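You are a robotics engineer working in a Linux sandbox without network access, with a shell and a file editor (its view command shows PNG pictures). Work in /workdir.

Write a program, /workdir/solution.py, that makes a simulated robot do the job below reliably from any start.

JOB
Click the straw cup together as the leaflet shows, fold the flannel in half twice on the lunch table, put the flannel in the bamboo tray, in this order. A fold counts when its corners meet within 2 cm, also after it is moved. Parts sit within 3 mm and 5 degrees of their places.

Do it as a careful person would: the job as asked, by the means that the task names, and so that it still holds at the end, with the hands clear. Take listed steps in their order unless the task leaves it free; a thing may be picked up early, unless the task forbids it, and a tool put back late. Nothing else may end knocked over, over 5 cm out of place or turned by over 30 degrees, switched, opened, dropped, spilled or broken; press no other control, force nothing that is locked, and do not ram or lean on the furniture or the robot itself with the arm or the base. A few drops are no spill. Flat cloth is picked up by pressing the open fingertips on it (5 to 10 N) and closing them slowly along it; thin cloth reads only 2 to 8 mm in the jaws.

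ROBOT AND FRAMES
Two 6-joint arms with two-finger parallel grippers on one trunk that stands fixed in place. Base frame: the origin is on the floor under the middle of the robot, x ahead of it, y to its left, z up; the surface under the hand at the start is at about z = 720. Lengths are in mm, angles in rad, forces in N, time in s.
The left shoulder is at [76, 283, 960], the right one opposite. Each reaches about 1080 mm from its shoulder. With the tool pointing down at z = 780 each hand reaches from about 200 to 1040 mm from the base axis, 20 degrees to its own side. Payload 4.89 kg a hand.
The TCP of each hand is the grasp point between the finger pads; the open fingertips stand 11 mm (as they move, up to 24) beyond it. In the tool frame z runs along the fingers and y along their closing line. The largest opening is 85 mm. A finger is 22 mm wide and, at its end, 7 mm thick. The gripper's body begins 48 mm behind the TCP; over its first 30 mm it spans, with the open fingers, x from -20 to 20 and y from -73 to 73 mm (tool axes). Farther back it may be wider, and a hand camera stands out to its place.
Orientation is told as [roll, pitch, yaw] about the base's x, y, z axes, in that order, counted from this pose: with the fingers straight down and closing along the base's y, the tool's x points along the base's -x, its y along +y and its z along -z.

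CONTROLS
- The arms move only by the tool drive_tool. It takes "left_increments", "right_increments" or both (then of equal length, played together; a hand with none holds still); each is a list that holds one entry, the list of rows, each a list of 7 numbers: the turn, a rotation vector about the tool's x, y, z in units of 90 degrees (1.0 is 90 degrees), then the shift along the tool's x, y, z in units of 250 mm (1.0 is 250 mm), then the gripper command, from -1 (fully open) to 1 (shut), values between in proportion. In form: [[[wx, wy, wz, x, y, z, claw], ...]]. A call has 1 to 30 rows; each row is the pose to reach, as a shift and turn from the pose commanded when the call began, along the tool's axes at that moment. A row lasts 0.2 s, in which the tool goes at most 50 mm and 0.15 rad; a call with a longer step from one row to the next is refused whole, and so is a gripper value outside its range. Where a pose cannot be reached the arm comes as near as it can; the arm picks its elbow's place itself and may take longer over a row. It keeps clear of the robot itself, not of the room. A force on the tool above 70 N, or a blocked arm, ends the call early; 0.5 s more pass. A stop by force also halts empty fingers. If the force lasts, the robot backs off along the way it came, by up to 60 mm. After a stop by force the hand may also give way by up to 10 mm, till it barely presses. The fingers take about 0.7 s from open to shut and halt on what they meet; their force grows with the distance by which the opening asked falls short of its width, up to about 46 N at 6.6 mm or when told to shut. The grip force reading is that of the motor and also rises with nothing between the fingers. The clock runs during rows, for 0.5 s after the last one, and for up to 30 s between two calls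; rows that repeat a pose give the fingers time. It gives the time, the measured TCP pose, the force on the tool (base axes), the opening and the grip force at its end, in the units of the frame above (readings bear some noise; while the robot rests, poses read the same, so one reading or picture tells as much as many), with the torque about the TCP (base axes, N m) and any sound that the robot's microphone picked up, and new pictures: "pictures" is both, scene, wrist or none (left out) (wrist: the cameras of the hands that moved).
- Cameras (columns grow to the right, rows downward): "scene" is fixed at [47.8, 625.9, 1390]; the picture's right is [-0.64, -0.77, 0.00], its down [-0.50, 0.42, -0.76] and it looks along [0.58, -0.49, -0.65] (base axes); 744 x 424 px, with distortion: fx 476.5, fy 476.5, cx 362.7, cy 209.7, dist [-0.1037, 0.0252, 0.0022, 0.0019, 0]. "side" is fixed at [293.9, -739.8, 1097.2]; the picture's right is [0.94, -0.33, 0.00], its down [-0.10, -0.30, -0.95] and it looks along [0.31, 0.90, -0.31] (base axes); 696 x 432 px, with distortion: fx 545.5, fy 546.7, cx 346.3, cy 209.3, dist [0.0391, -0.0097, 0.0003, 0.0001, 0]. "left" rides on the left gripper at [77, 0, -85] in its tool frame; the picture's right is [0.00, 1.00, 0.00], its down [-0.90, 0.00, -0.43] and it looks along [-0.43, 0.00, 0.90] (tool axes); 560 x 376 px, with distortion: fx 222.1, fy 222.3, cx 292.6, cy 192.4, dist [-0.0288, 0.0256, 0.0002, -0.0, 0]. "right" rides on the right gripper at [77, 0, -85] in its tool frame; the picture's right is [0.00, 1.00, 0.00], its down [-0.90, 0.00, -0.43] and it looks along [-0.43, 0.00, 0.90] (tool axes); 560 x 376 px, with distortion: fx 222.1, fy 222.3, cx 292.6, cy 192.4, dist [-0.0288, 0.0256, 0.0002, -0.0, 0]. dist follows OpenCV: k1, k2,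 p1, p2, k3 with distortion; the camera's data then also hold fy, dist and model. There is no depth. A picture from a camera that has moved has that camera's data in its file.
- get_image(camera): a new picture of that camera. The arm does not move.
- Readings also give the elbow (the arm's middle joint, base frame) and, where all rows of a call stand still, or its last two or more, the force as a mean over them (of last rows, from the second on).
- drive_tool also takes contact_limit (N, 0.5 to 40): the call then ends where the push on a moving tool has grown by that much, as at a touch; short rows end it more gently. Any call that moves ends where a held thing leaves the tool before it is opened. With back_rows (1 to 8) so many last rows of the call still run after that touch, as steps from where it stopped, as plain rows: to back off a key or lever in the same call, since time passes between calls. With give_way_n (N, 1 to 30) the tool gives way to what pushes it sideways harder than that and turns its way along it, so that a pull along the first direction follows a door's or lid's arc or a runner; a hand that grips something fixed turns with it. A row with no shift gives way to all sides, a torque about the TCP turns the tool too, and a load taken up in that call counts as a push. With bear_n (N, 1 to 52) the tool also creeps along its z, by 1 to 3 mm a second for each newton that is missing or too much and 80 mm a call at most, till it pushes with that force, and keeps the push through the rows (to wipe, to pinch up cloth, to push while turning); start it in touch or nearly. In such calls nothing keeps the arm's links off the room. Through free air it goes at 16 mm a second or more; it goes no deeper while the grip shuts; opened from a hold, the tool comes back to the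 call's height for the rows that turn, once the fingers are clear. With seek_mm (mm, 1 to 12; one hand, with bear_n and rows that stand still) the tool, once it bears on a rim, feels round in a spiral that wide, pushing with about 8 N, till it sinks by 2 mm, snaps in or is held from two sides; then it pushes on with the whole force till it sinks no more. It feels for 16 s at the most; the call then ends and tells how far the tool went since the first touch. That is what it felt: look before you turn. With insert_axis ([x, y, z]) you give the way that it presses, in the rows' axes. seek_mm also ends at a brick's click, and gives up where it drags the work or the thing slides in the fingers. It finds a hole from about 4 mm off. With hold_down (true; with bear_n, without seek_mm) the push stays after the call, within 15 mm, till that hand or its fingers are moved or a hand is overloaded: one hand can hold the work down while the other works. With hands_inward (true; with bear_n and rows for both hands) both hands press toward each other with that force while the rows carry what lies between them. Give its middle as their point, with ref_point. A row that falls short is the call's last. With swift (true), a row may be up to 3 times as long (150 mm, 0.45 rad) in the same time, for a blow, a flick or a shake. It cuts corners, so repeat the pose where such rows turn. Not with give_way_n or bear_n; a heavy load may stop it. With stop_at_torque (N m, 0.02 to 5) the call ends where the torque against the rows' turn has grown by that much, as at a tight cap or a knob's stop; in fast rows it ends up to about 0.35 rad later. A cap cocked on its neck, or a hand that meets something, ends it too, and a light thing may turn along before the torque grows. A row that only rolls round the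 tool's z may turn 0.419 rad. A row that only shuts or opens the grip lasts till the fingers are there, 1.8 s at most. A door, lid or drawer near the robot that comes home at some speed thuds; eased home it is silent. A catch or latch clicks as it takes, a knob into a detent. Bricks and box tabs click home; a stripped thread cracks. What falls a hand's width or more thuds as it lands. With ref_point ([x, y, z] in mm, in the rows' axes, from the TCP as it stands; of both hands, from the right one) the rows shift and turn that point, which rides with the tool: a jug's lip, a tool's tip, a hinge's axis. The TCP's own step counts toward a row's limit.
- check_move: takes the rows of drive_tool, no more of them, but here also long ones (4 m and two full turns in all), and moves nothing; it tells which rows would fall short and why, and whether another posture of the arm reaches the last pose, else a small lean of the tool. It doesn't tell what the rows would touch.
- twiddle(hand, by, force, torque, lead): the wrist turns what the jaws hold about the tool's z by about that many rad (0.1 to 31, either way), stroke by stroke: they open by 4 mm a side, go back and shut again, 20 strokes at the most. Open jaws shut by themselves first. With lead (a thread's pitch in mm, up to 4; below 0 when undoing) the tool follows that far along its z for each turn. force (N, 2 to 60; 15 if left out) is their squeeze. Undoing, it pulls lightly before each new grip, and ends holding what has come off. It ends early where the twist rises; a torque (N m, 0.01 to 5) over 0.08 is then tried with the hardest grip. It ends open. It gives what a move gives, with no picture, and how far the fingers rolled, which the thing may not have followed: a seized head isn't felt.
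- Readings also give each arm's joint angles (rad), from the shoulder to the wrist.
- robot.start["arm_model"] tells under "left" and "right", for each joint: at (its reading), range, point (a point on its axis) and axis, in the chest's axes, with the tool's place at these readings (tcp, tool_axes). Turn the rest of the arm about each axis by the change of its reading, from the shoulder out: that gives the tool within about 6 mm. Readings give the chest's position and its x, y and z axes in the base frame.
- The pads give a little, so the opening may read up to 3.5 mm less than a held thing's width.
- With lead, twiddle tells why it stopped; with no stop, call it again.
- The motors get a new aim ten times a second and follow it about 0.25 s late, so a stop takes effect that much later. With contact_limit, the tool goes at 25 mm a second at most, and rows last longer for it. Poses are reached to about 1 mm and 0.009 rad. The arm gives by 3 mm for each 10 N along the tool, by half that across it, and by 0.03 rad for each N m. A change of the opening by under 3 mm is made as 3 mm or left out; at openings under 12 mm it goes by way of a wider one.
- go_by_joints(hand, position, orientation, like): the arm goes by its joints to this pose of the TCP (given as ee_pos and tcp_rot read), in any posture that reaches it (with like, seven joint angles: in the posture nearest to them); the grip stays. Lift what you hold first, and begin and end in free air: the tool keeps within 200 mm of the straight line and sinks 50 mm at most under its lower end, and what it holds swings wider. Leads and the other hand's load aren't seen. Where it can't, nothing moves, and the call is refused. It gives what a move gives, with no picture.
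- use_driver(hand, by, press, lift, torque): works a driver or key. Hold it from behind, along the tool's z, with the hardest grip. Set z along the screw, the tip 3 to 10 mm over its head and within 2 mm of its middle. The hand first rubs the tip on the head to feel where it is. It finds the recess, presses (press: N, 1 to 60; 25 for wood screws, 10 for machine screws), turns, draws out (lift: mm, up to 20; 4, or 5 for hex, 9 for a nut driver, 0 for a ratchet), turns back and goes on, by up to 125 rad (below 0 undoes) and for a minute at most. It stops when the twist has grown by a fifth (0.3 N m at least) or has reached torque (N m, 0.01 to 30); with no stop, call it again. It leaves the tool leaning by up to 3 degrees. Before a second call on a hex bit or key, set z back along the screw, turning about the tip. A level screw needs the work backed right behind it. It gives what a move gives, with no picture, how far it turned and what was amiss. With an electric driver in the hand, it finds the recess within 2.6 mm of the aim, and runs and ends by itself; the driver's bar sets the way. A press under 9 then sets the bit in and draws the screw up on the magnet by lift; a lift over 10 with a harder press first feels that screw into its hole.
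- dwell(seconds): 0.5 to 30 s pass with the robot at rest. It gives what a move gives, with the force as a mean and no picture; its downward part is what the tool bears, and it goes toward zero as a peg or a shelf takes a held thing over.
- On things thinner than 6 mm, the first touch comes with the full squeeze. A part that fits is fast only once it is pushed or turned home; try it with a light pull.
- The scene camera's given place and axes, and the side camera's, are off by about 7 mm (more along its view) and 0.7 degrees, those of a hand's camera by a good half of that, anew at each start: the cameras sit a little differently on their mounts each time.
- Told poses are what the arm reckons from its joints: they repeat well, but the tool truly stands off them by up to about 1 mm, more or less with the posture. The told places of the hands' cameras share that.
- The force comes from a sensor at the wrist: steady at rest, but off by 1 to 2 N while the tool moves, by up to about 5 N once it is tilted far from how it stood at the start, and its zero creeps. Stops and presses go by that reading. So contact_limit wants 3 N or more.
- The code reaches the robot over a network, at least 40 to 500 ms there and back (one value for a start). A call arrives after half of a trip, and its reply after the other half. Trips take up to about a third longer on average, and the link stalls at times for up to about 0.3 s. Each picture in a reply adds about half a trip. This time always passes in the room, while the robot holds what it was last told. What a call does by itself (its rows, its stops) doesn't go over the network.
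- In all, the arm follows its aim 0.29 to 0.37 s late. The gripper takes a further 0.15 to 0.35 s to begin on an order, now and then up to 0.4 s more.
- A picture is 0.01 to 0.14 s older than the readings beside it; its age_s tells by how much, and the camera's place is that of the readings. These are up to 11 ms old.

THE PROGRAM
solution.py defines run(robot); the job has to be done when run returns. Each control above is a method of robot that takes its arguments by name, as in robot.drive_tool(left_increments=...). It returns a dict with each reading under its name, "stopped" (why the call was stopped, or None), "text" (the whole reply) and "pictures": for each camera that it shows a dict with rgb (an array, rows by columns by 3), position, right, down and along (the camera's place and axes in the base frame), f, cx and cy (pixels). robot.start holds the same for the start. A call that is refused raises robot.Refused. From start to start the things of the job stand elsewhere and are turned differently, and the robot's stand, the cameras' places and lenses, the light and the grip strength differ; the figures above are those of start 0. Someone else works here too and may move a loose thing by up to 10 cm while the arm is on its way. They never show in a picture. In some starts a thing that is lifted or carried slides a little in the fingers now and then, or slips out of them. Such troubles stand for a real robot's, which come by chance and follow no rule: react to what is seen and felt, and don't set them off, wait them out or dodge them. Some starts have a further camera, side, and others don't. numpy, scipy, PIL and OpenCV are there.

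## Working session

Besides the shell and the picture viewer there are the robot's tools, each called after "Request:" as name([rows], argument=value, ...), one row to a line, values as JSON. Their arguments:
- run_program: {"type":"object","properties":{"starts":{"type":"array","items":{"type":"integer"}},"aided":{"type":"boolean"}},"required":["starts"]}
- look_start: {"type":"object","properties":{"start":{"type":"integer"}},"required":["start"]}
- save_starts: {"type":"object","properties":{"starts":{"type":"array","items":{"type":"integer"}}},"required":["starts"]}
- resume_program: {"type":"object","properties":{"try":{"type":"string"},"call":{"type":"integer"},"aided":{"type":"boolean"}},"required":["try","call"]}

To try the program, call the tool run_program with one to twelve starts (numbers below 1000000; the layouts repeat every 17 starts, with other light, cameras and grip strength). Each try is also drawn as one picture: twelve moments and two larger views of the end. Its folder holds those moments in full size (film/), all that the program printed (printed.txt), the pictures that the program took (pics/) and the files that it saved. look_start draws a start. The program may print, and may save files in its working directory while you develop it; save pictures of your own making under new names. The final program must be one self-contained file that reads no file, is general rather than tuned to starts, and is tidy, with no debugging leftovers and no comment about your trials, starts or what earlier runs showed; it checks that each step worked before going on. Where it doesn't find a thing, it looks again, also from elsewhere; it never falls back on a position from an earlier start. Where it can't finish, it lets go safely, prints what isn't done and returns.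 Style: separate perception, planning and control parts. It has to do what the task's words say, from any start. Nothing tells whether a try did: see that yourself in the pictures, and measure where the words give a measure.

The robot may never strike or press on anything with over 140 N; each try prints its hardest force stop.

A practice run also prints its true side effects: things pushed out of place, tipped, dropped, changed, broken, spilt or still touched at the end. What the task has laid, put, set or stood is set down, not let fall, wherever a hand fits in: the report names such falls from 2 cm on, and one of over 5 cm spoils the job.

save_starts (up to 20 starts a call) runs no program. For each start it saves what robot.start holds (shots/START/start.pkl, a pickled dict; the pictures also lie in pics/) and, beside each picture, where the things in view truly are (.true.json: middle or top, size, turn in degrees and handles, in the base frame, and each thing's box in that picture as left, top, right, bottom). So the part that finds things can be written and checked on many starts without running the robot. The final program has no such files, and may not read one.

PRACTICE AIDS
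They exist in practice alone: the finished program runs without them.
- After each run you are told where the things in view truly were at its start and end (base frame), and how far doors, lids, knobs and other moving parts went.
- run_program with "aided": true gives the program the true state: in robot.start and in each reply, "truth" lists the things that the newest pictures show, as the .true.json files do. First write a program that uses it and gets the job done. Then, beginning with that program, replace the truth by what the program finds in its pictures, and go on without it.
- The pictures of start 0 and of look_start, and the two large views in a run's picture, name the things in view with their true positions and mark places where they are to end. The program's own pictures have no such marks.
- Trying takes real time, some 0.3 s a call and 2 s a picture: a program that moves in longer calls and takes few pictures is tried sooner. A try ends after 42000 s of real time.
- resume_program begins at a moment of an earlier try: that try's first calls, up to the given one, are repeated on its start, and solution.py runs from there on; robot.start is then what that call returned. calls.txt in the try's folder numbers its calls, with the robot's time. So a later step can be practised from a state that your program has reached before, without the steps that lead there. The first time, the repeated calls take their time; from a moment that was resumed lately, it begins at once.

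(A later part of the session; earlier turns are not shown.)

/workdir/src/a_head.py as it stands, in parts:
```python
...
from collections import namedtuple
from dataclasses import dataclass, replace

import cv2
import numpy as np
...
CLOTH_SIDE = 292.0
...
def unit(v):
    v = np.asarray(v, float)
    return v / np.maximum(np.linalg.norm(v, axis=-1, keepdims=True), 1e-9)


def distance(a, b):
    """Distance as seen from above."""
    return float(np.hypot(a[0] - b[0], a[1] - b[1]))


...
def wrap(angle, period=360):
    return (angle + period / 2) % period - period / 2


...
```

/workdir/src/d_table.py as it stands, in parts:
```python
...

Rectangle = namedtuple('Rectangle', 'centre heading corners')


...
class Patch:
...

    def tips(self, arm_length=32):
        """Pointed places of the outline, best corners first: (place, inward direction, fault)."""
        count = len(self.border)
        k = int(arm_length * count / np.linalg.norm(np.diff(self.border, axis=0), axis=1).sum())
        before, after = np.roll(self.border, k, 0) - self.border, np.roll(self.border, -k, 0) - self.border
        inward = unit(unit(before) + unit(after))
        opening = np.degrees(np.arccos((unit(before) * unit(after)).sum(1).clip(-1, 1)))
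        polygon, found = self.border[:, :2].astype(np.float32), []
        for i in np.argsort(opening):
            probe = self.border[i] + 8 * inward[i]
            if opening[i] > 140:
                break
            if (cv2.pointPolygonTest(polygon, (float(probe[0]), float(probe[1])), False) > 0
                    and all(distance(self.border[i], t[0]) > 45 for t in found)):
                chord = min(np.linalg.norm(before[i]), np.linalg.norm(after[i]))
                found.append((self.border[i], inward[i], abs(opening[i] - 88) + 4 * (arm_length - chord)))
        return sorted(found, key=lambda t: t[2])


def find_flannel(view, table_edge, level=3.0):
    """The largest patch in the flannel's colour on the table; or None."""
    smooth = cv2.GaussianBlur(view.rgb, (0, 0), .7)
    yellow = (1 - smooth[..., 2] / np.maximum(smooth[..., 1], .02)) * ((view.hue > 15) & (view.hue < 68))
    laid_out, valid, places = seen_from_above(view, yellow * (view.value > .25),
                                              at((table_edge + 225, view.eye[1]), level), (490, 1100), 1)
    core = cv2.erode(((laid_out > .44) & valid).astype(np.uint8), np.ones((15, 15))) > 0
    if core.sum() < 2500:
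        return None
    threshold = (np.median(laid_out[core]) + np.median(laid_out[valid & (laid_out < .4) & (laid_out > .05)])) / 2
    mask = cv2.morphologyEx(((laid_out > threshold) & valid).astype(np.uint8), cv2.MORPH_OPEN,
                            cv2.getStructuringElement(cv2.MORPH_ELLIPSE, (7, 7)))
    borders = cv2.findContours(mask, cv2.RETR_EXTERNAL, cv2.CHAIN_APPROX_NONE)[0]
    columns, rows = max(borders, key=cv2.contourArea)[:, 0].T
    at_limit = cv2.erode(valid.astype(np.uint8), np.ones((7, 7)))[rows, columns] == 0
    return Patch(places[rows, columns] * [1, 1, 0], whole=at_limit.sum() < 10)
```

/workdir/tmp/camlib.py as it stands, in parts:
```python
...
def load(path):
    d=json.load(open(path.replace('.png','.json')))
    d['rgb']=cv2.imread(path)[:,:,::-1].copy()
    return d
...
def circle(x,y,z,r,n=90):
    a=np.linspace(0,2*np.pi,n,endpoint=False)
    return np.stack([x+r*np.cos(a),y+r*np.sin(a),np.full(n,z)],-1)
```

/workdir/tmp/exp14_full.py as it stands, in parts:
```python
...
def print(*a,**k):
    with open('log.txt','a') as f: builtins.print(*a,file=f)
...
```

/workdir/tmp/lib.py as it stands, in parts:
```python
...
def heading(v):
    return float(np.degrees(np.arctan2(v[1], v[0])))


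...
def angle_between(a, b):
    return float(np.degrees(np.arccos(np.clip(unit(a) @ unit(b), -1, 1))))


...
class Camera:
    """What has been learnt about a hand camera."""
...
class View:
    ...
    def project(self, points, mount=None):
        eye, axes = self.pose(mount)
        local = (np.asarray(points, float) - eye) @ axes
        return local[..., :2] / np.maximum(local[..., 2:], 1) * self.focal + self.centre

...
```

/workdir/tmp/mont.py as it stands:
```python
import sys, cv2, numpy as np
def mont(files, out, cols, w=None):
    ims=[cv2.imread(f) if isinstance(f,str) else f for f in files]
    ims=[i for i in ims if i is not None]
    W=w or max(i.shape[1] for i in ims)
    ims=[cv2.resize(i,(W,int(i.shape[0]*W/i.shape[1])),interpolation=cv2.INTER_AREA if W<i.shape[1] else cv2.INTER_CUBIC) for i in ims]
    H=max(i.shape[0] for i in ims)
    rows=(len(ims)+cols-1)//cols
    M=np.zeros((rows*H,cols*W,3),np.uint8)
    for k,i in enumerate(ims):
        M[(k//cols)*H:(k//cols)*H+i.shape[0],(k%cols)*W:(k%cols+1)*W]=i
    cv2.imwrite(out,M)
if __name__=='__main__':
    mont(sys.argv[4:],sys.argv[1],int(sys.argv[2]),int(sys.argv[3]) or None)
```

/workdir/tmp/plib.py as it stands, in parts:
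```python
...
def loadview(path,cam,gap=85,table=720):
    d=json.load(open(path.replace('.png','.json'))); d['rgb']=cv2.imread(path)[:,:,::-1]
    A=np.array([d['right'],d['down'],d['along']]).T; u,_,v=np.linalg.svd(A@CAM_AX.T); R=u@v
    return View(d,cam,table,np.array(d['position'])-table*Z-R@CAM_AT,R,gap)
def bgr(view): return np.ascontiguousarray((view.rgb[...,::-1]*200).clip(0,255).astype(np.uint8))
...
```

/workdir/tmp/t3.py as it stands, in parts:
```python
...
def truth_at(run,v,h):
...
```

Request:
run_program(starts=[0], aided=true)

```text
start 0: the program ran to its end; ended at 4 s after 5 calls; force stops 0; side effects: none; picture: runs/015_start0/film.png
truly, at the start (base frame, mm): two-handled cup holder middle [649.0, -45.0, 756.0], turned -11.0 degrees; white cup liner middle [646.0, -169.0, 773.0], turned -93.0 degrees; purple name band middle [639.0, -264.0, 735.0], turned -93.0 degrees; blue straw middle [644.0, -342.0, 790.0], turned -93.0 degrees; yellow cup lid middle [556.0, -168.0, 742.0], turned -93.0 degrees; pink mouthpiece middle [548.0, -252.0, 743.0], turned -93.0 degrees; green straw cover middle [549.0, -322.0, 762.0], turned -93.0 degrees; flannel middle [595.0, 195.0, 738.0], its own corners [[499.0, 207.0, 723.0], [582.0, 133.0, 723.0], [771.0, 226.0, 723.0], [561.0, 301.0, 725.0]], 38% lying open; lunch table top [750.0, 100.0, 720.0], turned 180.0 degrees; cloth tray top [519.0, 421.0, 725.0], turned -70.0 degrees; bamboo tray middle [519.0, 421.0, 729.0], turned -70.0 degrees; cup parts board middle [598.0, -245.0, 742.0], turned -93.0 degrees; straw cup leaflet middle [914.0, 163.0, 853.0], turned -75.0 degrees
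truly, at the end (base frame, mm): two-handled cup holder middle [649.0, -45.0, 756.0], turned -11.0 degrees; white cup liner middle [646.0, -169.0, 773.0], turned -93.0 degrees; purple name band middle [639.0, -264.0, 735.0], turned -93.0 degrees; blue straw middle [644.0, -342.0, 790.0], turned -93.0 degrees; yellow cup lid middle [556.0, -168.0, 742.0], turned -93.0 degrees; pink mouthpiece middle [548.0, -252.0, 743.0], turned -93.0 degrees; green straw cover middle [549.0, -322.0, 762.0], turned -93.0 degrees; flannel middle [595.0, 195.0, 738.0], its own corners [[499.0, 207.0, 723.0], [582.0, 133.0, 723.0], [771.0, 226.0, 723.0], [561.0, 301.0, 725.0]], 38% lying open; lunch table top [750.0, 100.0, 720.0], turned 180.0 degrees; cloth tray top [519.0, 421.0, 725.0], turned -70.0 degrees; bamboo tray middle [519.0, 421.0, 729.0], turned -70.0 degrees; cup parts board middle [598.0, -245.0, 742.0], turned -93.0 degrees; straw cup leaflet middle [914.0, 163.0, 853.0], turned -75.0 degrees
, 'foot_top_z': [728.0, 756.0]}, {'name': 'pink mouthpiece', 'centre': [548.0, -252.0, 743.0], 'size': [15.0, 15.0, 30.0], 'yaw': -93.0, 'tilt': 0, 'foot_top_z': [728.0, 758.0]}, {'name': 'green straw cover', 'centre': [549.0, -322.0, 762.0], 'size': [29.0, 29.0, 68.0], 'yaw': -93.0, 'tilt': 0, 'foot_top_z': [728.0, 796.0]}, {'name': 'flannel', 'centre': [595.0, 195.0, 738.0], 'corners': [[757.0, 214.0, 723.0], [760.0, 241.0, 727.0], [561.0, 301.0, 725.0], [488.0, 127.0, 736.0]], 'top_z': 775.0, 'own_corners': [[499.0, 207.0, 723.0], [582.0, 133.0, 723.0], [771.0, 226.0, 723.0], [561.0, 301.0, 725.0]], 'lies_open': 0.38}, {'name': 'lunch table', 'top': [750.0, 100.0, 720.0], 'size': [760.0, 1360.0], 'yaw': 180.0}, {'name': 'cloth tray', 'top': [519.0, 421.0, 725.0], 'size': [200.0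, 200.0], 'yaw': -70.0}, {'name': 'bamboo tray', 'centre': [519.0, 421.0, 729.0], 'size': [210.0, 210.0, 18.0], 'yaw': -70.0, 'tilt': 0, 'foot_top_z': [720.0, 738.0]}, {'name': 'cup parts board', 'centre': [598.0, -245.0, 742.0], 'size': [230.0, 165.0, 45.0], 'yaw': -93.0, 'tilt': 0, 'foot_top_z': [720.0, 765.0]}, {'name': 'straw cup leaflet', 'centre': [914.0, 163.0, 853.0], 'size': [420.0, 193.0, 265.0], 'yaw': -75.0, 'tilt': 0, 'foot_top_z': [720.0, 985.0]}]}
['stopped', 'text', 'time_s', 'left_ee_pos', 'left_tcp_rot', 'left_contact_force', 'left_ft_torque', 'left_finger_gap', 'left_grip_force', 'left_joint angles', 'left_elbow', 'right_ee_pos', 'right_tcp_rot', 'right_contact_force', 'right_ft_torque', 'right_finger_gap', 'right_grip_force', 'right_joint angles', 'right_elbow', "right joints allow a turn about the tool's z of", 'chest position', 'chest axes', 'truth', 'pictures']
time_s: 2.7
left_ee_pos: [648.5, 355.4, 968.9]
left_tcp_rot: [0.0, -0.002, 0.0]
left_contact_force: [0.0, 0.3, 0.2]
left_ft_torque: [-0.03, 0.01, 0.0]
left_finger_gap: 85.2
left_grip_force: 0.1
left_joint angles: [-0.119, 0.279, 0.0, 1.705, 1.986, 1.571, -0.119]
left_elbow: [177.1, 427.0, 1369.1]
right_ee_pos: [607.8, -242.5, 1035.1]
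right_tcp_rot: [0.0, 0.0, 0.0]
right_contact_force: [0.0, 0.0, 0.3]
right_ft_torque: [-0.02, -0.02, -0.03]
right_finger_gap: 85.2
right_grip_force: 0.0
right_joint angles: [0.079, 0.192, 0.0, 1.637, 1.829, 1.571, 0.079]
right_elbow: [140.1, -406.8, 1377.0]
right joints allow a turn about the tool's z of: [2.967, -3.142]
chest position: [0.1, 0.1, 960.1]
chest axes: [[1.0, 0.0, 0.0], [0.0, 1.0, 0.0], [0.0, 0.0, 1.0]]
['stopped', 'text', 'taken', 'truth', 'pictures']
taken
```

```bash
cd /workdir && head -3 runs/015_start0/printed.txt | sed "s/, 'truth': .*//" | cut -c1-1200; grep -n "seek\|snap" -r runs/00[1-4]*/log.txt runs/00[1-4]*/printed.txt 2>/dev/null | cut -c1-260 | head -20
```

```text
{'stopped': None, 'text': 'every row is in reach', 'every row is in reach': ''
{'stopped': None, 'text': 'right hand would fall short: row 3 (row 3: joint 6 at its end (1 is at the shoulder); short by 1.0 mm and 0.768 rad; another posture of the arm reaches the last pose)', 'right hand would fall short': 'row 3 (row 3: joint 6 at its end (1 is at the shoulder); short by 1.0 mm and 0.768 rad; another posture of the arm reaches the last pose)'
{'stopped': None, 'text': 'right hand would fall short: row 2, 3 (row 2: joint 3 at its end (1 is at the shoulder); short by 440.0 mm and 0.0 rad; no clear posture reaches the last pose from here)', 'right hand would fall short': 'row 2, 3 (row 2: joint 3 at its end (1 is at the shoulder); short by 440.0 mm and 0.0 rad; no clear posture reaches the last pose from here)'
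runs/004_start13/printed.txt:53:bear45 r [604.0, -68.9, 838.5] > [603.4, -68.4, 844.5] [0.0, 0.0, 1.464] F [-8.1, -2.9, 45.7] g 21.9 35.4  71.5 15 heard: snap
runs/004_start13/printed.txt:88:bear r [603.0, -67.9, 883.4] > [603.6, -67.9, 876.2] [-0.005, -0.003, 1.47] F [-0.5, 0.3, 19.2] g 14.7 36.0  122.7 16 heard: snap
runs/004_start13/printed.txt:107:bear r [602.9, -67.8, 885.5] > [603.5, -67.5, 883.8] [-0.005, -0.002, 1.462] F [-2.0, -0.7, 25.1] g 28.8 35.7  152.6 14 heard: snap
```

```bash
cd /workdir && ls runs | head -12 | tr '\n' ' '; cut -c1-190 runs/004_start13/printed.txt | grep -v "^  corr\|^ r " | sed -n '1,85p' | cut -c1-175
```

```text
002_start0 003_start0 004_start0 004_start1 004_start13 004_start9 005_start111 005_start128 005_start26 005_start43 005_start60 005_start77 T0 1798667766.0690587
===== liner 84.66369709254012
grip r [640.0, -217.0, 812.7] > [640.3, -216.7, 812.7] [0.0, 0.0, 0.0] F [0.7, 0.2, -0.9] g 60.0 35.6  5.7 12 
   TRUE liner [604.0, -73.0, 814.0] -5.0 4 [767.0, 861.0]
   TRUE holder [600.0, -71.0, 756.0] 75.0 0 [720.0, 792.0]
enter r [604.0, -71.8, 844.7] > [604.2, -71.3, 849.0] [0.005, 0.0, 1.468] F [0.8, 0.2, 0.5] g 60.0 35.7 row 4 (right hand): the force on the tool changed by as muc 12.2 10 
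touch r [604.2, -71.3, 805.7] > [604.3, -71.3, 848.0] [0.005, 0.0, 1.468] F [0.6, -0.1, -0.7] g 60.3 35.3 row 3 (right hand): the force on the tool changed by as muc 13.4 6 
bear r [604.3, -71.3, 848.0] > [603.4, -70.4, 825.9] [-0.002, -0.002, 1.468] F [-0.7, 1.2, 7.9] g 60.0 35.7  15.7 14 
   TRUE liner [604.0, -73.0, 800.0] -9.0 2 [754.0, 846.0]
   TRUE holder [600.0, -71.0, 751.0] 76.0 1 [714.0, 787.0]
bear45 r [603.5, -70.6, 823.5] > [604.0, -70.2, 811.6] [-0.015, -0.002, 1.468] F [-7.1, -0.5, 31.2] g 60.0 35.8  17.8 11 
pull r [605.1, -70.1, 814.6] > [604.4, -70.3, 815.0] [-0.005, -0.002, 1.468] F [2.1, 0.6, 2.2] g 59.7 36.1  18.9 6 
open r [605.1, -70.1, 814.6] > [604.1, -70.0, 818.6] [-0.007, -0.002, 1.468] F [0.6, 0.7, -0.1] g 80.4 0.0  21.7 13 
   TRUE liner [600.0, -70.0, 773.0] -12.0 0 [728.0, 818.0]
   TRUE holder [600.0, -70.0, 756.0] 75.0 0 [720.0, 792.0]
===== band 18.38613050983759
grip r [637.0, -313.0, 746.4] > [637.7, -313.9, 746.1] [-0.002, 0.0, -1.051] F [1.0, 0.7, 0.2] g 66.9 36.2  31.6 11 
   TRUE band [601.0, -70.0, 825.0] 54.0 0 [818.0, 832.0]
   TRUE holder [600.0, -70.0, 756.0] 75.0 0 [720.0, 791.0]
enter r [601.8, -69.2, 827.4] > [601.2, -69.2, 825.6] [-0.005, 0.004, 1.468] F [1.1, 0.5, -0.1] g 66.9 36.1  39.5 10 
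touch r [601.2, -69.2, 780.4] > [601.2, -69.7, 784.1] [-0.003, 0.004, 1.468] F [0.6, 0.0, -0.1] g 66.9 35.8 row 10 (right hand): the force on the tool changed by as mu 42.6 19
bear r [601.2, -69.7, 784.1] > [602.1, -68.6, 778.9] [-0.009, 0.0, 1.468] F [-5.7, -2.4, 23.9] g 66.9 35.3  44.9 16 
   TRUE band [602.0, -70.0, 768.0] 54.0 0 [761.0, 776.0]
   TRUE holder [600.0, -70.0, 749.0] 75.0 0 [713.0, 785.0]
bear45 r [603.0, -68.2, 771.7] > [602.7, -68.2, 777.9] [-0.014, -0.004, 1.466] F [-8.4, -3.6, 46.7] g 66.9 35.4  47.0 14 
pull r [604.1, -67.6, 780.9] > [602.9, -68.5, 779.1] [-0.014, 0.002, 1.468] F [0.1, -0.2, 9.5] g 66.9 35.5  48.0 7 
open r [604.1, -67.6, 780.9] > [602.5, -68.8, 780.9] [-0.014, 0.002, 1.468] F [0.7, 0.2, -0.5] g 81.9 0.0  50.7 15 
   TRUE band [603.0, -70.0, 773.0] 54.0 0 [766.0, 780.0]
   TRUE holder [601.0, -70.0, 756.0] 75.0 0 [720.0, 792.0]
===== lid 38.223636743200274
grip r [550.0, -220.0, 766.2] > [550.4, -220.2, 766.4] [-0.002, -0.002, 0.004] F [0.6, -0.3, 0.0] g 21.9 35.8  59.3 10 
   TRUE lid [602.0, -70.0, 832.0] -6.0 0 [818.0, 846.0]
   TRUE holder [601.0, -70.0, 756.0] 75.0 0 [720.0, 792.0]
enter r [602.4, -69.3, 847.2] > [602.5, -68.6, 848.4] [0.0, 0.002, 1.466] F [0.1, 0.5, 2.9] g 21.9 35.6  65.9 10 
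touch r [602.4, -69.3, 839.2] > [602.5, -68.6, 847.8] [0.0, 0.002, 1.466] F [0.3, 0.0, 2.3] g 21.9 35.6 row 2 (right hand): the force on the tool changed by as muc 67.1 8 
bear r [602.5, -68.6, 847.8] > [603.5, -68.9, 845.7] [-0.004, 0.0, 1.466] F [-3.4, 0.1, 24.0] g 21.9 35.7  69.4 15 
   TRUE lid [603.0, -70.0, 821.0] -6.0 0 [807.0, 835.0]
   TRUE holder [601.0, -70.0, 754.0] 75.0 0 [719.0, 790.0]
bear45 r [604.0, -68.9, 838.5] > [603.4, -68.4, 844.5] [0.0, 0.0, 1.464] F [-8.1, -2.9, 45.7] g 21.9 35.4  71.5 15 heard: snap
pull r [604.6, -68.0, 847.5] > [603.1, -68.6, 844.9] [-0.001, -0.002, 1.466] F [-0.5, 0.4, 10.1] g 21.9 35.6  72.6 7 
open r [604.6, -68.0, 847.5] > [602.8, -68.8, 845.1] [-0.004, -0.002, 1.466] F [1.0, 0.0, -0.5] g 44.7 0.1  74.4 9 
   TRUE lid [603.0, -69.0, 823.0] -6.0 0 [809.0, 837.0]
   TRUE holder [602.0, -70.0, 756.0] 76.0 0 [720.0, 792.0]
===== blue 121.96090444387569
grip r [645.0, -390.0, 850.0] > [645.4, -390.5, 850.7] [0.0, 0.0, 0.004] F [1.2, 0.2, -0.7] g 15.9 36.3  81.6 7 
   TRUE blue [603.0, -70.0, 897.0] -6.0 0 [835.0, 959.0]
   TRUE holder [602.0, -70.0, 756.0] 76.0 0 [720.0, 792.0]
enter r [603.4, -68.4, 949.0] > [603.3, -68.6, 948.9] [-0.002, -0.002, 1.466] F [0.7, -0.1, 0.5] g 15.9 35.9  88.2 8 
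touch r [603.4, -68.4, 855.0] > [603.6, -68.3, 861.3] [0.0, -0.002, 1.466] F [0.4, -0.3, 1.9] g 15.9 36.2 row 19 (right hand): the force on the tool changed by as mu 92.8 26 
bear r [603.6, -68.3, 861.3] > [603.9, -68.3, 860.9] [0.002, -0.005, 1.466] F [-2.9, -0.7, 24.7] g 15.9 35.9  95.1 18 
   TRUE blue [604.0, -69.0, 800.0] -6.0 0 [738.0, 862.0]
   TRUE holder [602.0, -70.0, 756.0] 76.0 0 [720.0, 791.0]
bear45 r [604.3, -68.2, 853.5] > [604.0, -68.2, 860.4] [0.002, -0.005, 1.466] F [-4.4, -2.9, 44.4] g 15.9 35.6  97.3 18 
pull r [604.7, -67.7, 863.4] > [603.6, -68.5, 860.9] [-0.002, -0.005, 1.466] F [0.6, -0.2, 11.9] g 15.9 35.7  98.3 7 
open r [604.7, -67.7, 863.4] > [603.8, -68.4, 861.3] [-0.002, -0.003, 1.466] F [1.2, 0.0, 0.7] g 35.7 0.1  100.2 11 
   TRUE blue [604.0, -69.0, 799.0] -6.0 0 [737.0, 861.0]
   TRUE holder [602.0, -69.0, 756.0] 76.0 0 [720.0, 792.0]
===== mouth 25.9772172996156
grip r [545.0, -305.0, 754.0] > [544.4, -304.9, 753.5] [-0.002, -0.007, -1.572] F [0.7, 0.4, 0.2] g 14.7 35.7  110.1 7 
   TRUE mouth [603.0, -68.0, 880.0] 84.0 1 [865.0, 895.0]
   TRUE holder [602.0, -69.0, 756.0] 76.0 0 [720.0, 792.0]
enter r [603.4, -67.9, 881.0] > [602.8, -68.2, 884.0] [0.0, -0.002, 1.469] F [1.2, -0.3, -0.2] g 14.7 35.7 row 4 (right hand): the force on the tool changed by as muc 119.2 12
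touch r [602.8, -68.2, 871.0] > [603.0, -67.9, 883.4] [0.0, -0.002, 1.469] F [0.8, -0.2, -0.7] g 14.7 35.4 row 3 (right hand): the force on the tool changed by as muc 120.4 8 
bear r [603.0, -67.9, 883.4] > [603.6, -67.9, 876.2] [-0.005, -0.003, 1.47] F [-0.5, 0.3, 19.2] g 14.7 36.0  122.7 16 heard: snap
   TRUE mouth [604.0, -68.0, 866.0] 84.0 0 [851.0, 881.0]
   TRUE holder [602.0, -69.0, 756.0] 76.0 0 [720.0, 791.0]
bear45 r [603.7, -67.9, 870.4] > [604.3, -67.3, 873.8] [-0.007, -0.007, 1.468] F [-5.0, -2.5, 44.9] g 14.7 36.1  124.8 16 
pull r [605.1, -66.9, 876.8] > [603.6, -67.7, 874.0] [-0.005, -0.005, 1.468] F [0.9, 0.7, 10.3] g 14.7 35.8  125.8 8 
open r [605.1, -66.9, 876.8] > [603.5, -67.8, 874.2] [-0.006, -0.005, 1.47] F [0.8, 0.8, 0.7] g 34.8 0.0  127.9 10 
   TRUE mouth [604.0, -68.0, 866.0] 84.0 0 [851.0, 881.0]
   TRUE holder [602.0, -69.0, 756.0] 76.0 0 [720.0, 792.0]
===== cover 63.347161489737694
grip r [550.0, -375.0, 791.3] > [549.6, -375.2, 791.1] [0.004, 0.003, -1.566] F [0.6, -0.2, 0.3] g 28.8 35.8  138.2 10 
   TRUE cover [604.0, -69.0, 916.0] 84.0 1 [882.0, 950.0]
   TRUE holder [602.0, -69.0, 756.0] 76.0 0 [720.0, 792.0]
enter r [602.7, -67.2, 936.3] > [602.9, -67.5, 935.9] [-0.003, 0.0, 1.462] F [1.3, 0.0, 0.0] g 28.8 36.0  147.1 7 
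touch r [602.7, -67.2, 878.3] > [602.9, -67.8, 885.5] [-0.003, 0.0, 1.462] F [1.3, 0.5, 1.3] g 28.8 35.9 row 12 (right hand): the force on the tool changed by as mu 150.3 13 
bear r [602.9, -67.8, 885.5] > [603.5, -67.5, 883.8] [-0.005, -0.002, 1.462] F [-2.0, -0.7, 25.1] g 28.8 35.7  152.6 14 heard: snap
   TRUE cover [604.0, -68.0, 855.0] 84.0 0 [821.0, 889.0]
   TRUE holder [603.0, -69.0, 756.0] 76.0 0 [720.0, 791.0]
bear45 r [603.8, -67.4, 876.3] > [604.1, -66.8, 868.1] [-0.007, -0.006, 1.463] F [-1.8, -0.7, 32.7] g 28.8 35.8  154.7 14 
pull r [604.4, -66.7, 871.1] > [603.6, -67.1, 868.3] [-0.009, -0.006, 1.463] F [2.4, 1.3, 5.3] g 28.8 36.3  155.8 6 
open r [604.4, -66.7, 871.1] > [603.6, -67.1, 868.4] [-0.009, -0.007, 1.462] F [1.4, 0.4, 0.8] g 49.5 0.0  157.7 7 
   TRUE cover [604.0, -68.0, 855.0] 84.0 0 [821.0, 889.0]
   TRUE holder [603.0, -69.0, 756.0] 76.0 0 [720.0, 792.0]
```

```bash
cd /workdir && cat > tmp/t4.py <<'EOF'
from t3 import *
ims=[]
for run in sorted(glob.glob('runs/01[34]_*')):
    s=int(run.split('start')[1]); T=json.load(open(f'shots/{s%17}/pics/000_scene.true.json')); T=T if isinstance(T,list) else T.get('things',T)
    O=next(t for t in T if 'lunch' in t['name'])['top']; edge=O[0]-400
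    cam=Camera(); loadview(f'{run}/pics/000_left.png',cam)
    p=sorted(glob.glob(run+'/pics/*_left.png'))[1]; v=loadview(p,cam); tr=truth_at(run,v,'left'); P=find_flannel(v,edge)
    if tr is None or P is None: print(run,'none'); continue
    o=[]
    for t in P.tips()[:5]:
        d=np.linalg.norm(tr[0][:,:2]-t[0][:2],axis=1); o.append(f"c{d.argmin()}:{d.min():.0f} f{t[2]:.0f} h{heading(t[1]):.0f}")
    print(run[5:],P.whole,round(P.area/292**2,2),o)
    im=bgr(v); cv2.polylines(im,[v.project(P.border+3*Z).astype(np.int32)],True,(255,0,0),1)
    for c in tr[0]: cv2.circle(im,tuple(v.project(c-720*Z).astype(int).tolist()),2,(0,160,0),-1)
    for t in P.tips()[:5]: cv2.circle(im,tuple(v.project(t[0]+3*Z).astype(int).tolist()),7,(255,0,255),1)
    cv2.imwrite(f'/tmp/h_{run[5:]}.png',im[:300,170:470])
EOF
rm -f /tmp/h_*; python3 tmp/t4.py; python3 tmp/mont.py tmp/m.png 5 330 $(ls /tmp/h_014* | head -10)
```

```text
013_start0 True 0.46 ['c3:1 f6 h-89', 'c1:81 f15 h14', 'c2:5 f33 h132', 'c1:37 f50 h29', 'c1:74 f63 h48']
013_start10 True 0.44 ['c3:2 f2 h-91', 'c0:81 f16 h9', 'c2:2 f33 h134', 'c1:35 f55 h29', 'c1:33 f63 h80']
runs/013_start11 none
013_start13 True 0.44 ['c3:4 f11 h-91', 'c1:81 f22 h12', 'c2:4 f37 h132', 'c1:38 f47 h37', 'c1:77 f71 h54']
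runs/013_start2 none
runs/013_start3 none
runs/013_start4 none
runs/013_start5 none
runs/013_start6 none
runs/013_start7 none
runs/013_start8 none
runs/013_start9 none
runs/014_start0 none
014_start10 True 0.44 ['c3:2 f7 h-93', 'c1:82 f11 h11', 'c2:1 f33 h138', 'c1:34 f53 h27', 'c1:32 f63 h80']
014_start11 True 0.42 ['c0:80 f14 h9', 'c3:7 f15 h-99', 'c2:7 f30 h137', 'c1:42 f36 h61', 'c2:89 f64 h-159']
014_start13 True 0.43 ['c3:3 f11 h-94', 'c1:82 f13 h12', 'c2:2 f33 h136', 'c1:41 f45 h41', 'c1:34 f63 h78']
runs/014_start2 none
014_start3 True 0.44 ['c3:3 f3 h-90', 'c1:80 f18 h13', 'c2:3 f32 h130', 'c1:36 f51 h37', 'c1:31 f63 h80']
runs/014_start4 none
runs/014_start5 none
runs/014_start6 none
runs/014_start7 none
014_start8 True 0.44 ['c3:4 f11 h-94', 'c0:84 f14 h10', 'c2:1 f33 h138', 'c1:45 f40 h81', 'c1:73 f72 h49']
014_start9 True 0.44 ['c3:3 f10 h-92', 'c1:85 f14 h15', 'c2:4 f30 h137', 'c1:41 f38 h54', 'c1:36 f73 h75']
```

View /workdir/tmp/m.png

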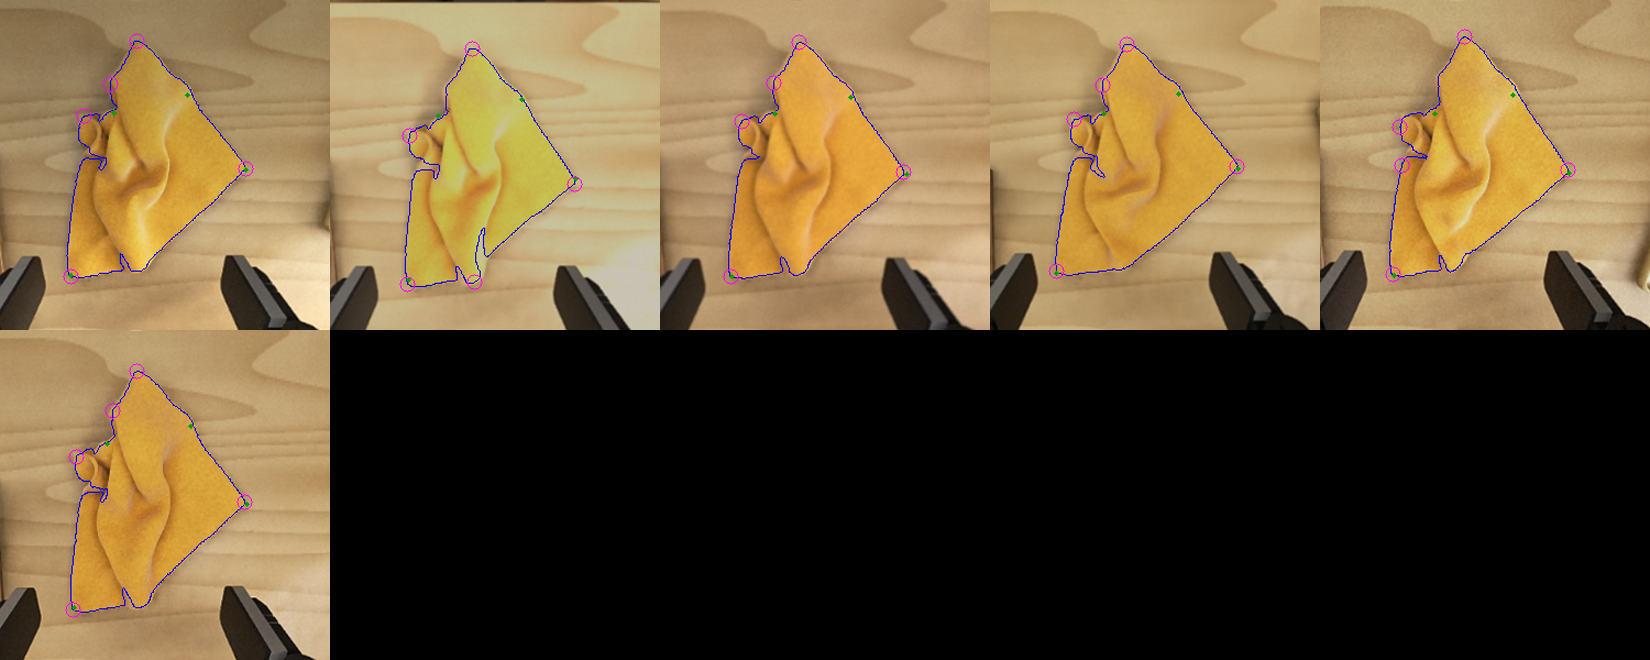

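```bash
cd /workdir && python3 - <<'EOF'
s=open('src/d_table.py').read()
a=s.index('    def tips(self'); b=s.index('def find_flannel')
s=s[:a]+'''    def tips(self, arm_length=40):
        """Pointed places of the outline; a true corner has little fault: straight arms, nearly square."""
        count = len(self.border)
        k = int(arm_length * count / np.linalg.norm(np.diff(self.border, axis=0), axis=1).sum())
        before, after = (unit(np.roll(self.border, shift, 0) - self.border) for shift in (k, -k))
        inward = unit(before + after)
        opening = np.degrees(np.arccos((before * after).sum(1).clip(-1, 1)))
        polygon, found = self.border[:, :2].astype(np.float32), []
        for i in np.argsort(opening)[:(opening < 135).sum()]:
            probe = self.border[i] + 8 * inward[i]
            if (cv2.pointPolygonTest(polygon, (float(probe[0]), float(probe[1])), False) > 0
                    and all(distance(self.border[i], t.place) > 45 for t in found)):
                bend = sum(np.std((self.border[(i + sign * np.arange(k)) % count] - self.border[i])
                                  @ np.cross(Z, way[i])) for sign, way in ((-1, before), (1, after)))
                found.append(Tip(self.border[i], inward[i], 8 * bend + max(0, abs(opening[i] - 82) - 15)))
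        return found

    def hem_length(self, a, b):
        """The shorter way round the outline's hull between two places."""
        hull = cv2.convexHull(self.border[:, :2].astype(np.float32))[:, 0]
        walked = np.r_[0, np.cumsum(np.linalg.norm(np.roll(hull, -1, 0) - hull, axis=1))]
        start, end = (walked[np.argmin(np.linalg.norm(hull - p[:2], axis=1))] for p in (a, b))
        return abs(wrap(end - start, walked[-1]))

    def corner_pairs(self):
        """Pairs of tips, those first that look most like the two ends of one hem."""
        pairs = [pair for pair in combinations(self.tips(), 2) if distance(pair[0].place, pair[1].place) > 90]
        return sorted(pairs, key=lambda pair: pair[0].fault + pair[1].fault
                      + .4 * abs(self.hem_length(pair[0].place, pair[1].place) - CLOTH_SIDE))


'''+s[b:]
s=s.replace("Rectangle = namedtuple('Rectangle', 'centre heading corners')","Rectangle = namedtuple('Rectangle', 'centre heading corners')\nTip = namedtuple('Tip', 'place inward fault')")
open('src/d_table.py','w').write(s)
s=open('src/a_head.py').read()
s=s.replace("from dataclasses import dataclass, replace\n","from dataclasses import dataclass\nfrom itertools import combinations\n")
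open('src/a_head.py','w').write(s)
s=open('tmp/t3.py').read(); s=s.replace('d<1.5','d<3'); open('tmp/t3.py','w').write(s)
EOF
cat > tmp/t4.py <<'EOF'
from t3 import *
def show(tag,P,C):
    nm=lambda t:(lambda d:f"c{d.argmin()}" if d.min()<15 else 'x')(np.linalg.norm(C[:,:2]-t.place[:2],axis=1))
    print(tag,P.whole,round(P.area/292**2,2),[f"{nm(a)}{nm(b)} {a.fault:.0f}+{b.fault:.0f} L{P.hem_length(a.place,b.place):.0f}" for a,b in P.corner_pairs()[:3]])
for s in range(17):
    T=json.load(open(f'shots/{s}/pics/000_scene.true.json')); T=T if isinstance(T,list) else T.get('things',T)
    O=next(t for t in T if 'lunch' in t['name'])['top']; edge=O[0]-400; C=np.array(next(t for t in T if 'flannel' == t['name'])['own_corners'])
    P=find_flannel(loadview(f'shots/{s}/pics/000_left.png',Camera()),edge)
    if P: show(f's{s}',P,C)
for run in sorted(glob.glob('runs/014_*')):
    s=int(run.split('start')[1]); T=json.load(open(f'shots/{s%17}/pics/000_scene.true.json')); T=T if isinstance(T,list) else T.get('things',T)
    O=next(t for t in T if 'lunch' in t['name'])['top']; edge=O[0]-400
    cam=Camera(); loadview(f'{run}/pics/000_left.png',cam)
    p=sorted(glob.glob(run+'/pics/*_left.png'))[1]; v=loadview(p,cam); tr=truth_at(run,v,'left'); P=find_flannel(v,edge)
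    if tr is None or P is None: print(run,'none',tr is None); continue
    show(run[5:],P,tr[0])
EOF
python3 tmp/t4.py
```

```text
s0 False 0.39 ['xc2 14+14 L327', 'c2c3 14+11 L240', 'xc3 14+11 L196']
s1 True 0.38 ['xc2 14+13 L323', 'c2c3 13+15 L239', 'xx 14+27 L348']
s2 False 0.23 ['xc2 8+16 L228', 'xc2 12+16 L240', 'xx 8+12 L152']
s3 True 0.35 ['c2x 25+14 L306', 'xx 16+14 L337', 'c2c3 25+16 L231']
s4 True 0.33 ['xx 22+14 L301', 'xx 31+14 L325', 'xc3 22+14 L217']
s5 True 0.34 ['c2x 23+15 L310', 'xx 46+15 L332', 'c2x 23+41 L250']
s6 False 0.36 ['c2x 17+16 L315', 'c2c3 17+15 L226', 'xc3 16+15 L200']
s7 False 0.3 ['xc3 47+9 L306', 'c3x 9+41 L223', 'c2c3 45+9 L231']
s8 True 0.36 ['c2x 20+13 L314', 'c2c3 20+10 L225', 'xx 22+13 L352']
s9 True 0.38 ['c2x 16+15 L324', 'c2c3 16+12 L236', 'xx 15+28 L348']
s10 False 0.33 ['c2x 22+15 L306', 'c2c3 22+22 L227', 'xc3 39+22 L322']
s11 False 0.37 ['xx 15+27 L321', 'c3x 11+27 L243', 'c2x 30+15 L324']
s12 True 0.34 ['c2x 19+7 L307', 'xx 30+7 L328', 'xc3 7+17 L194']
s13 False 0.32 ['xc2 22+16 L270', 'c2c3 16+13 L240', 'xx 22+24 L340']
s14 True 0.33 ['c2x 18+10 L311', 'xx 36+10 L325', 'xc3 31+20 L323']
s15 True 0.37 ['c2x 21+13 L325', 'xc3 29+11 L331', 'c2c3 21+11 L230']
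s16 True 0.35 ['c2x 22+12 L314', 'xx 22+12 L339', 'c2c3 22+13 L226']
014_start0 True 0.45 ['c2c3 13+11 L284', 'xc2 12+13 L317', 'xc3 12+11 L203']
014_start10 True 0.44 ['c2c3 13+8 L282', 'xc2 15+13 L311', 'xc3 42+8 L311']
014_start11 True 0.42 ['c2c3 11+12 L279', 'xc2 16+11 L318', 'xc3 37+12 L324']
014_start13 True 0.43 ['c2c3 12+12 L282', 'xc2 16+12 L314', 'xc3 42+12 L314']
014_start2 True 0.46 ['c2c3 12+10 L294', 'xc2 21+12 L321', 'xc3 38+10 L315']
014_start3 True 0.44 ['c2c3 12+11 L288', 'xc2 17+12 L305', 'xc3 43+11 L303']
runs/014_start4 none True
014_start5 True 0.42 ['xc2 14+13 L317', 'c2c3 13+15 L264', 'xc3 35+15 L327']
014_start6 True 0.42 ['c2c3 13+14 L282', 'xc2 12+13 L312', 'xc3 37+14 L318']
runs/014_start7 none True
014_start8 True 0.44 ['c2c3 10+10 L278', 'xc2 14+10 L315', 'xc3 35+10 L323']
014_start9 True 0.44 ['c2c3 12+12 L285', 'xc2 16+12 L320', 'xc3 39+12 L323']
```

```bash
cd /workdir && cat > tmp/t5.py <<'EOF'
from t3 import *
def feats(P,t):
    B=P.border; n=len(B); i=np.argmin(np.linalg.norm(B-t.place,axis=1)); per=np.linalg.norm(np.diff(B,axis=0),axis=1).sum()/n
    o=[]
    def ang(L):
        k=int(L/per); return angle_between(B[(i-k)%n]-B[i],B[(i+k)%n]-B[i])
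    return [round(ang(L)) for L in (10,14,20,30,45,60)]
rows={}
def show(tag,P,C):
    for t in P.tips():
        d=np.linalg.norm(C[:,:2]-t.place[:2],axis=1); nm=f"c{d.argmin()}" if d.min()<15 else ('x' if t.place[0]<P.border[:,0].min()+15 else 'o')
        rows.setdefault((tag,nm),[]).append(feats(P,t)+[t.fault])
for s in range(17):
    T=json.load(open(f'shots/{s}/pics/000_scene.true.json')); T=T if isinstance(T,list) else T.get('things',T)
    O=next(t for t in T if 'lunch' in t['name'])['top']; edge=O[0]-400; C=np.array(next(t for t in T if 'flannel' == t['name'])['own_corners'])
    P=find_flannel(loadview(f'shots/{s}/pics/000_left.png',Camera()),edge)
    if P and P.whole: show('s',P,C)
for run in sorted(glob.glob('runs/01[2-4]_*')):
    s=int(run.split('start')[1]); T=json.load(open(f'shots/{s%17}/pics/000_scene.true.json')); T=T if isinstance(T,list) else T.get('things',T)
    O=next(t for t in T if 'lunch' in t['name'])['top']; edge=O[0]-400
    cam=Camera(); loadview(f'{run}/pics/000_left.png',cam)
    p=sorted(glob.glob(run+'/pics/*_left.png'))[1]; v=loadview(p,cam); tr=truth_at(run,v,'left'); P=find_flannel(v,edge)
    if tr is None or P is None: continue
    show('r',P,tr[0])
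for k in sorted(rows): a=np.array(rows[k]); print(k,len(a),a.mean(0).round(),a.std(0).round())
EOF
python3 tmp/t5.py
```

```text
('r', 'c2') 30 [118. 114. 108.  98.  89.  85.  12.] [3. 3. 2. 2. 1. 1. 1.]
('r', 'c3') 30 [115. 110. 105. 101. 100.  98.  12.] [5. 3. 2. 1. 1. 1. 2.]
('r', 'o') 92 [118. 100.  82.  68.  68.  81.  54.] [45. 47. 46. 38. 30. 34. 21.]
('r', 'x') 30 [118. 108.  99.  89.  83.  82.  17.] [14. 10.  6.  3.  4.  7.  5.]
('s', 'c1') 1 [69. 60. 46. 58. 89. 83. 41.] [0. 0. 0. 0. 0. 0. 0.]
('s', 'c2') 9 [135. 127. 116. 100.  89.  82.  20.] [9. 8. 8. 4. 2. 4. 3.]
('s', 'c3') 10 [119. 113. 108. 107. 106. 104.  17.] [8. 8. 8. 9. 7. 5. 8.]
('s', 'o') 24 [117. 113. 106.  92.  96. 116.  36.] [33. 30. 27. 27. 19. 15. 11.]
('s', 'x') 10 [117. 110. 104. 101. 100.  99.  13.] [6. 5. 3. 2. 4. 2. 2.]
```

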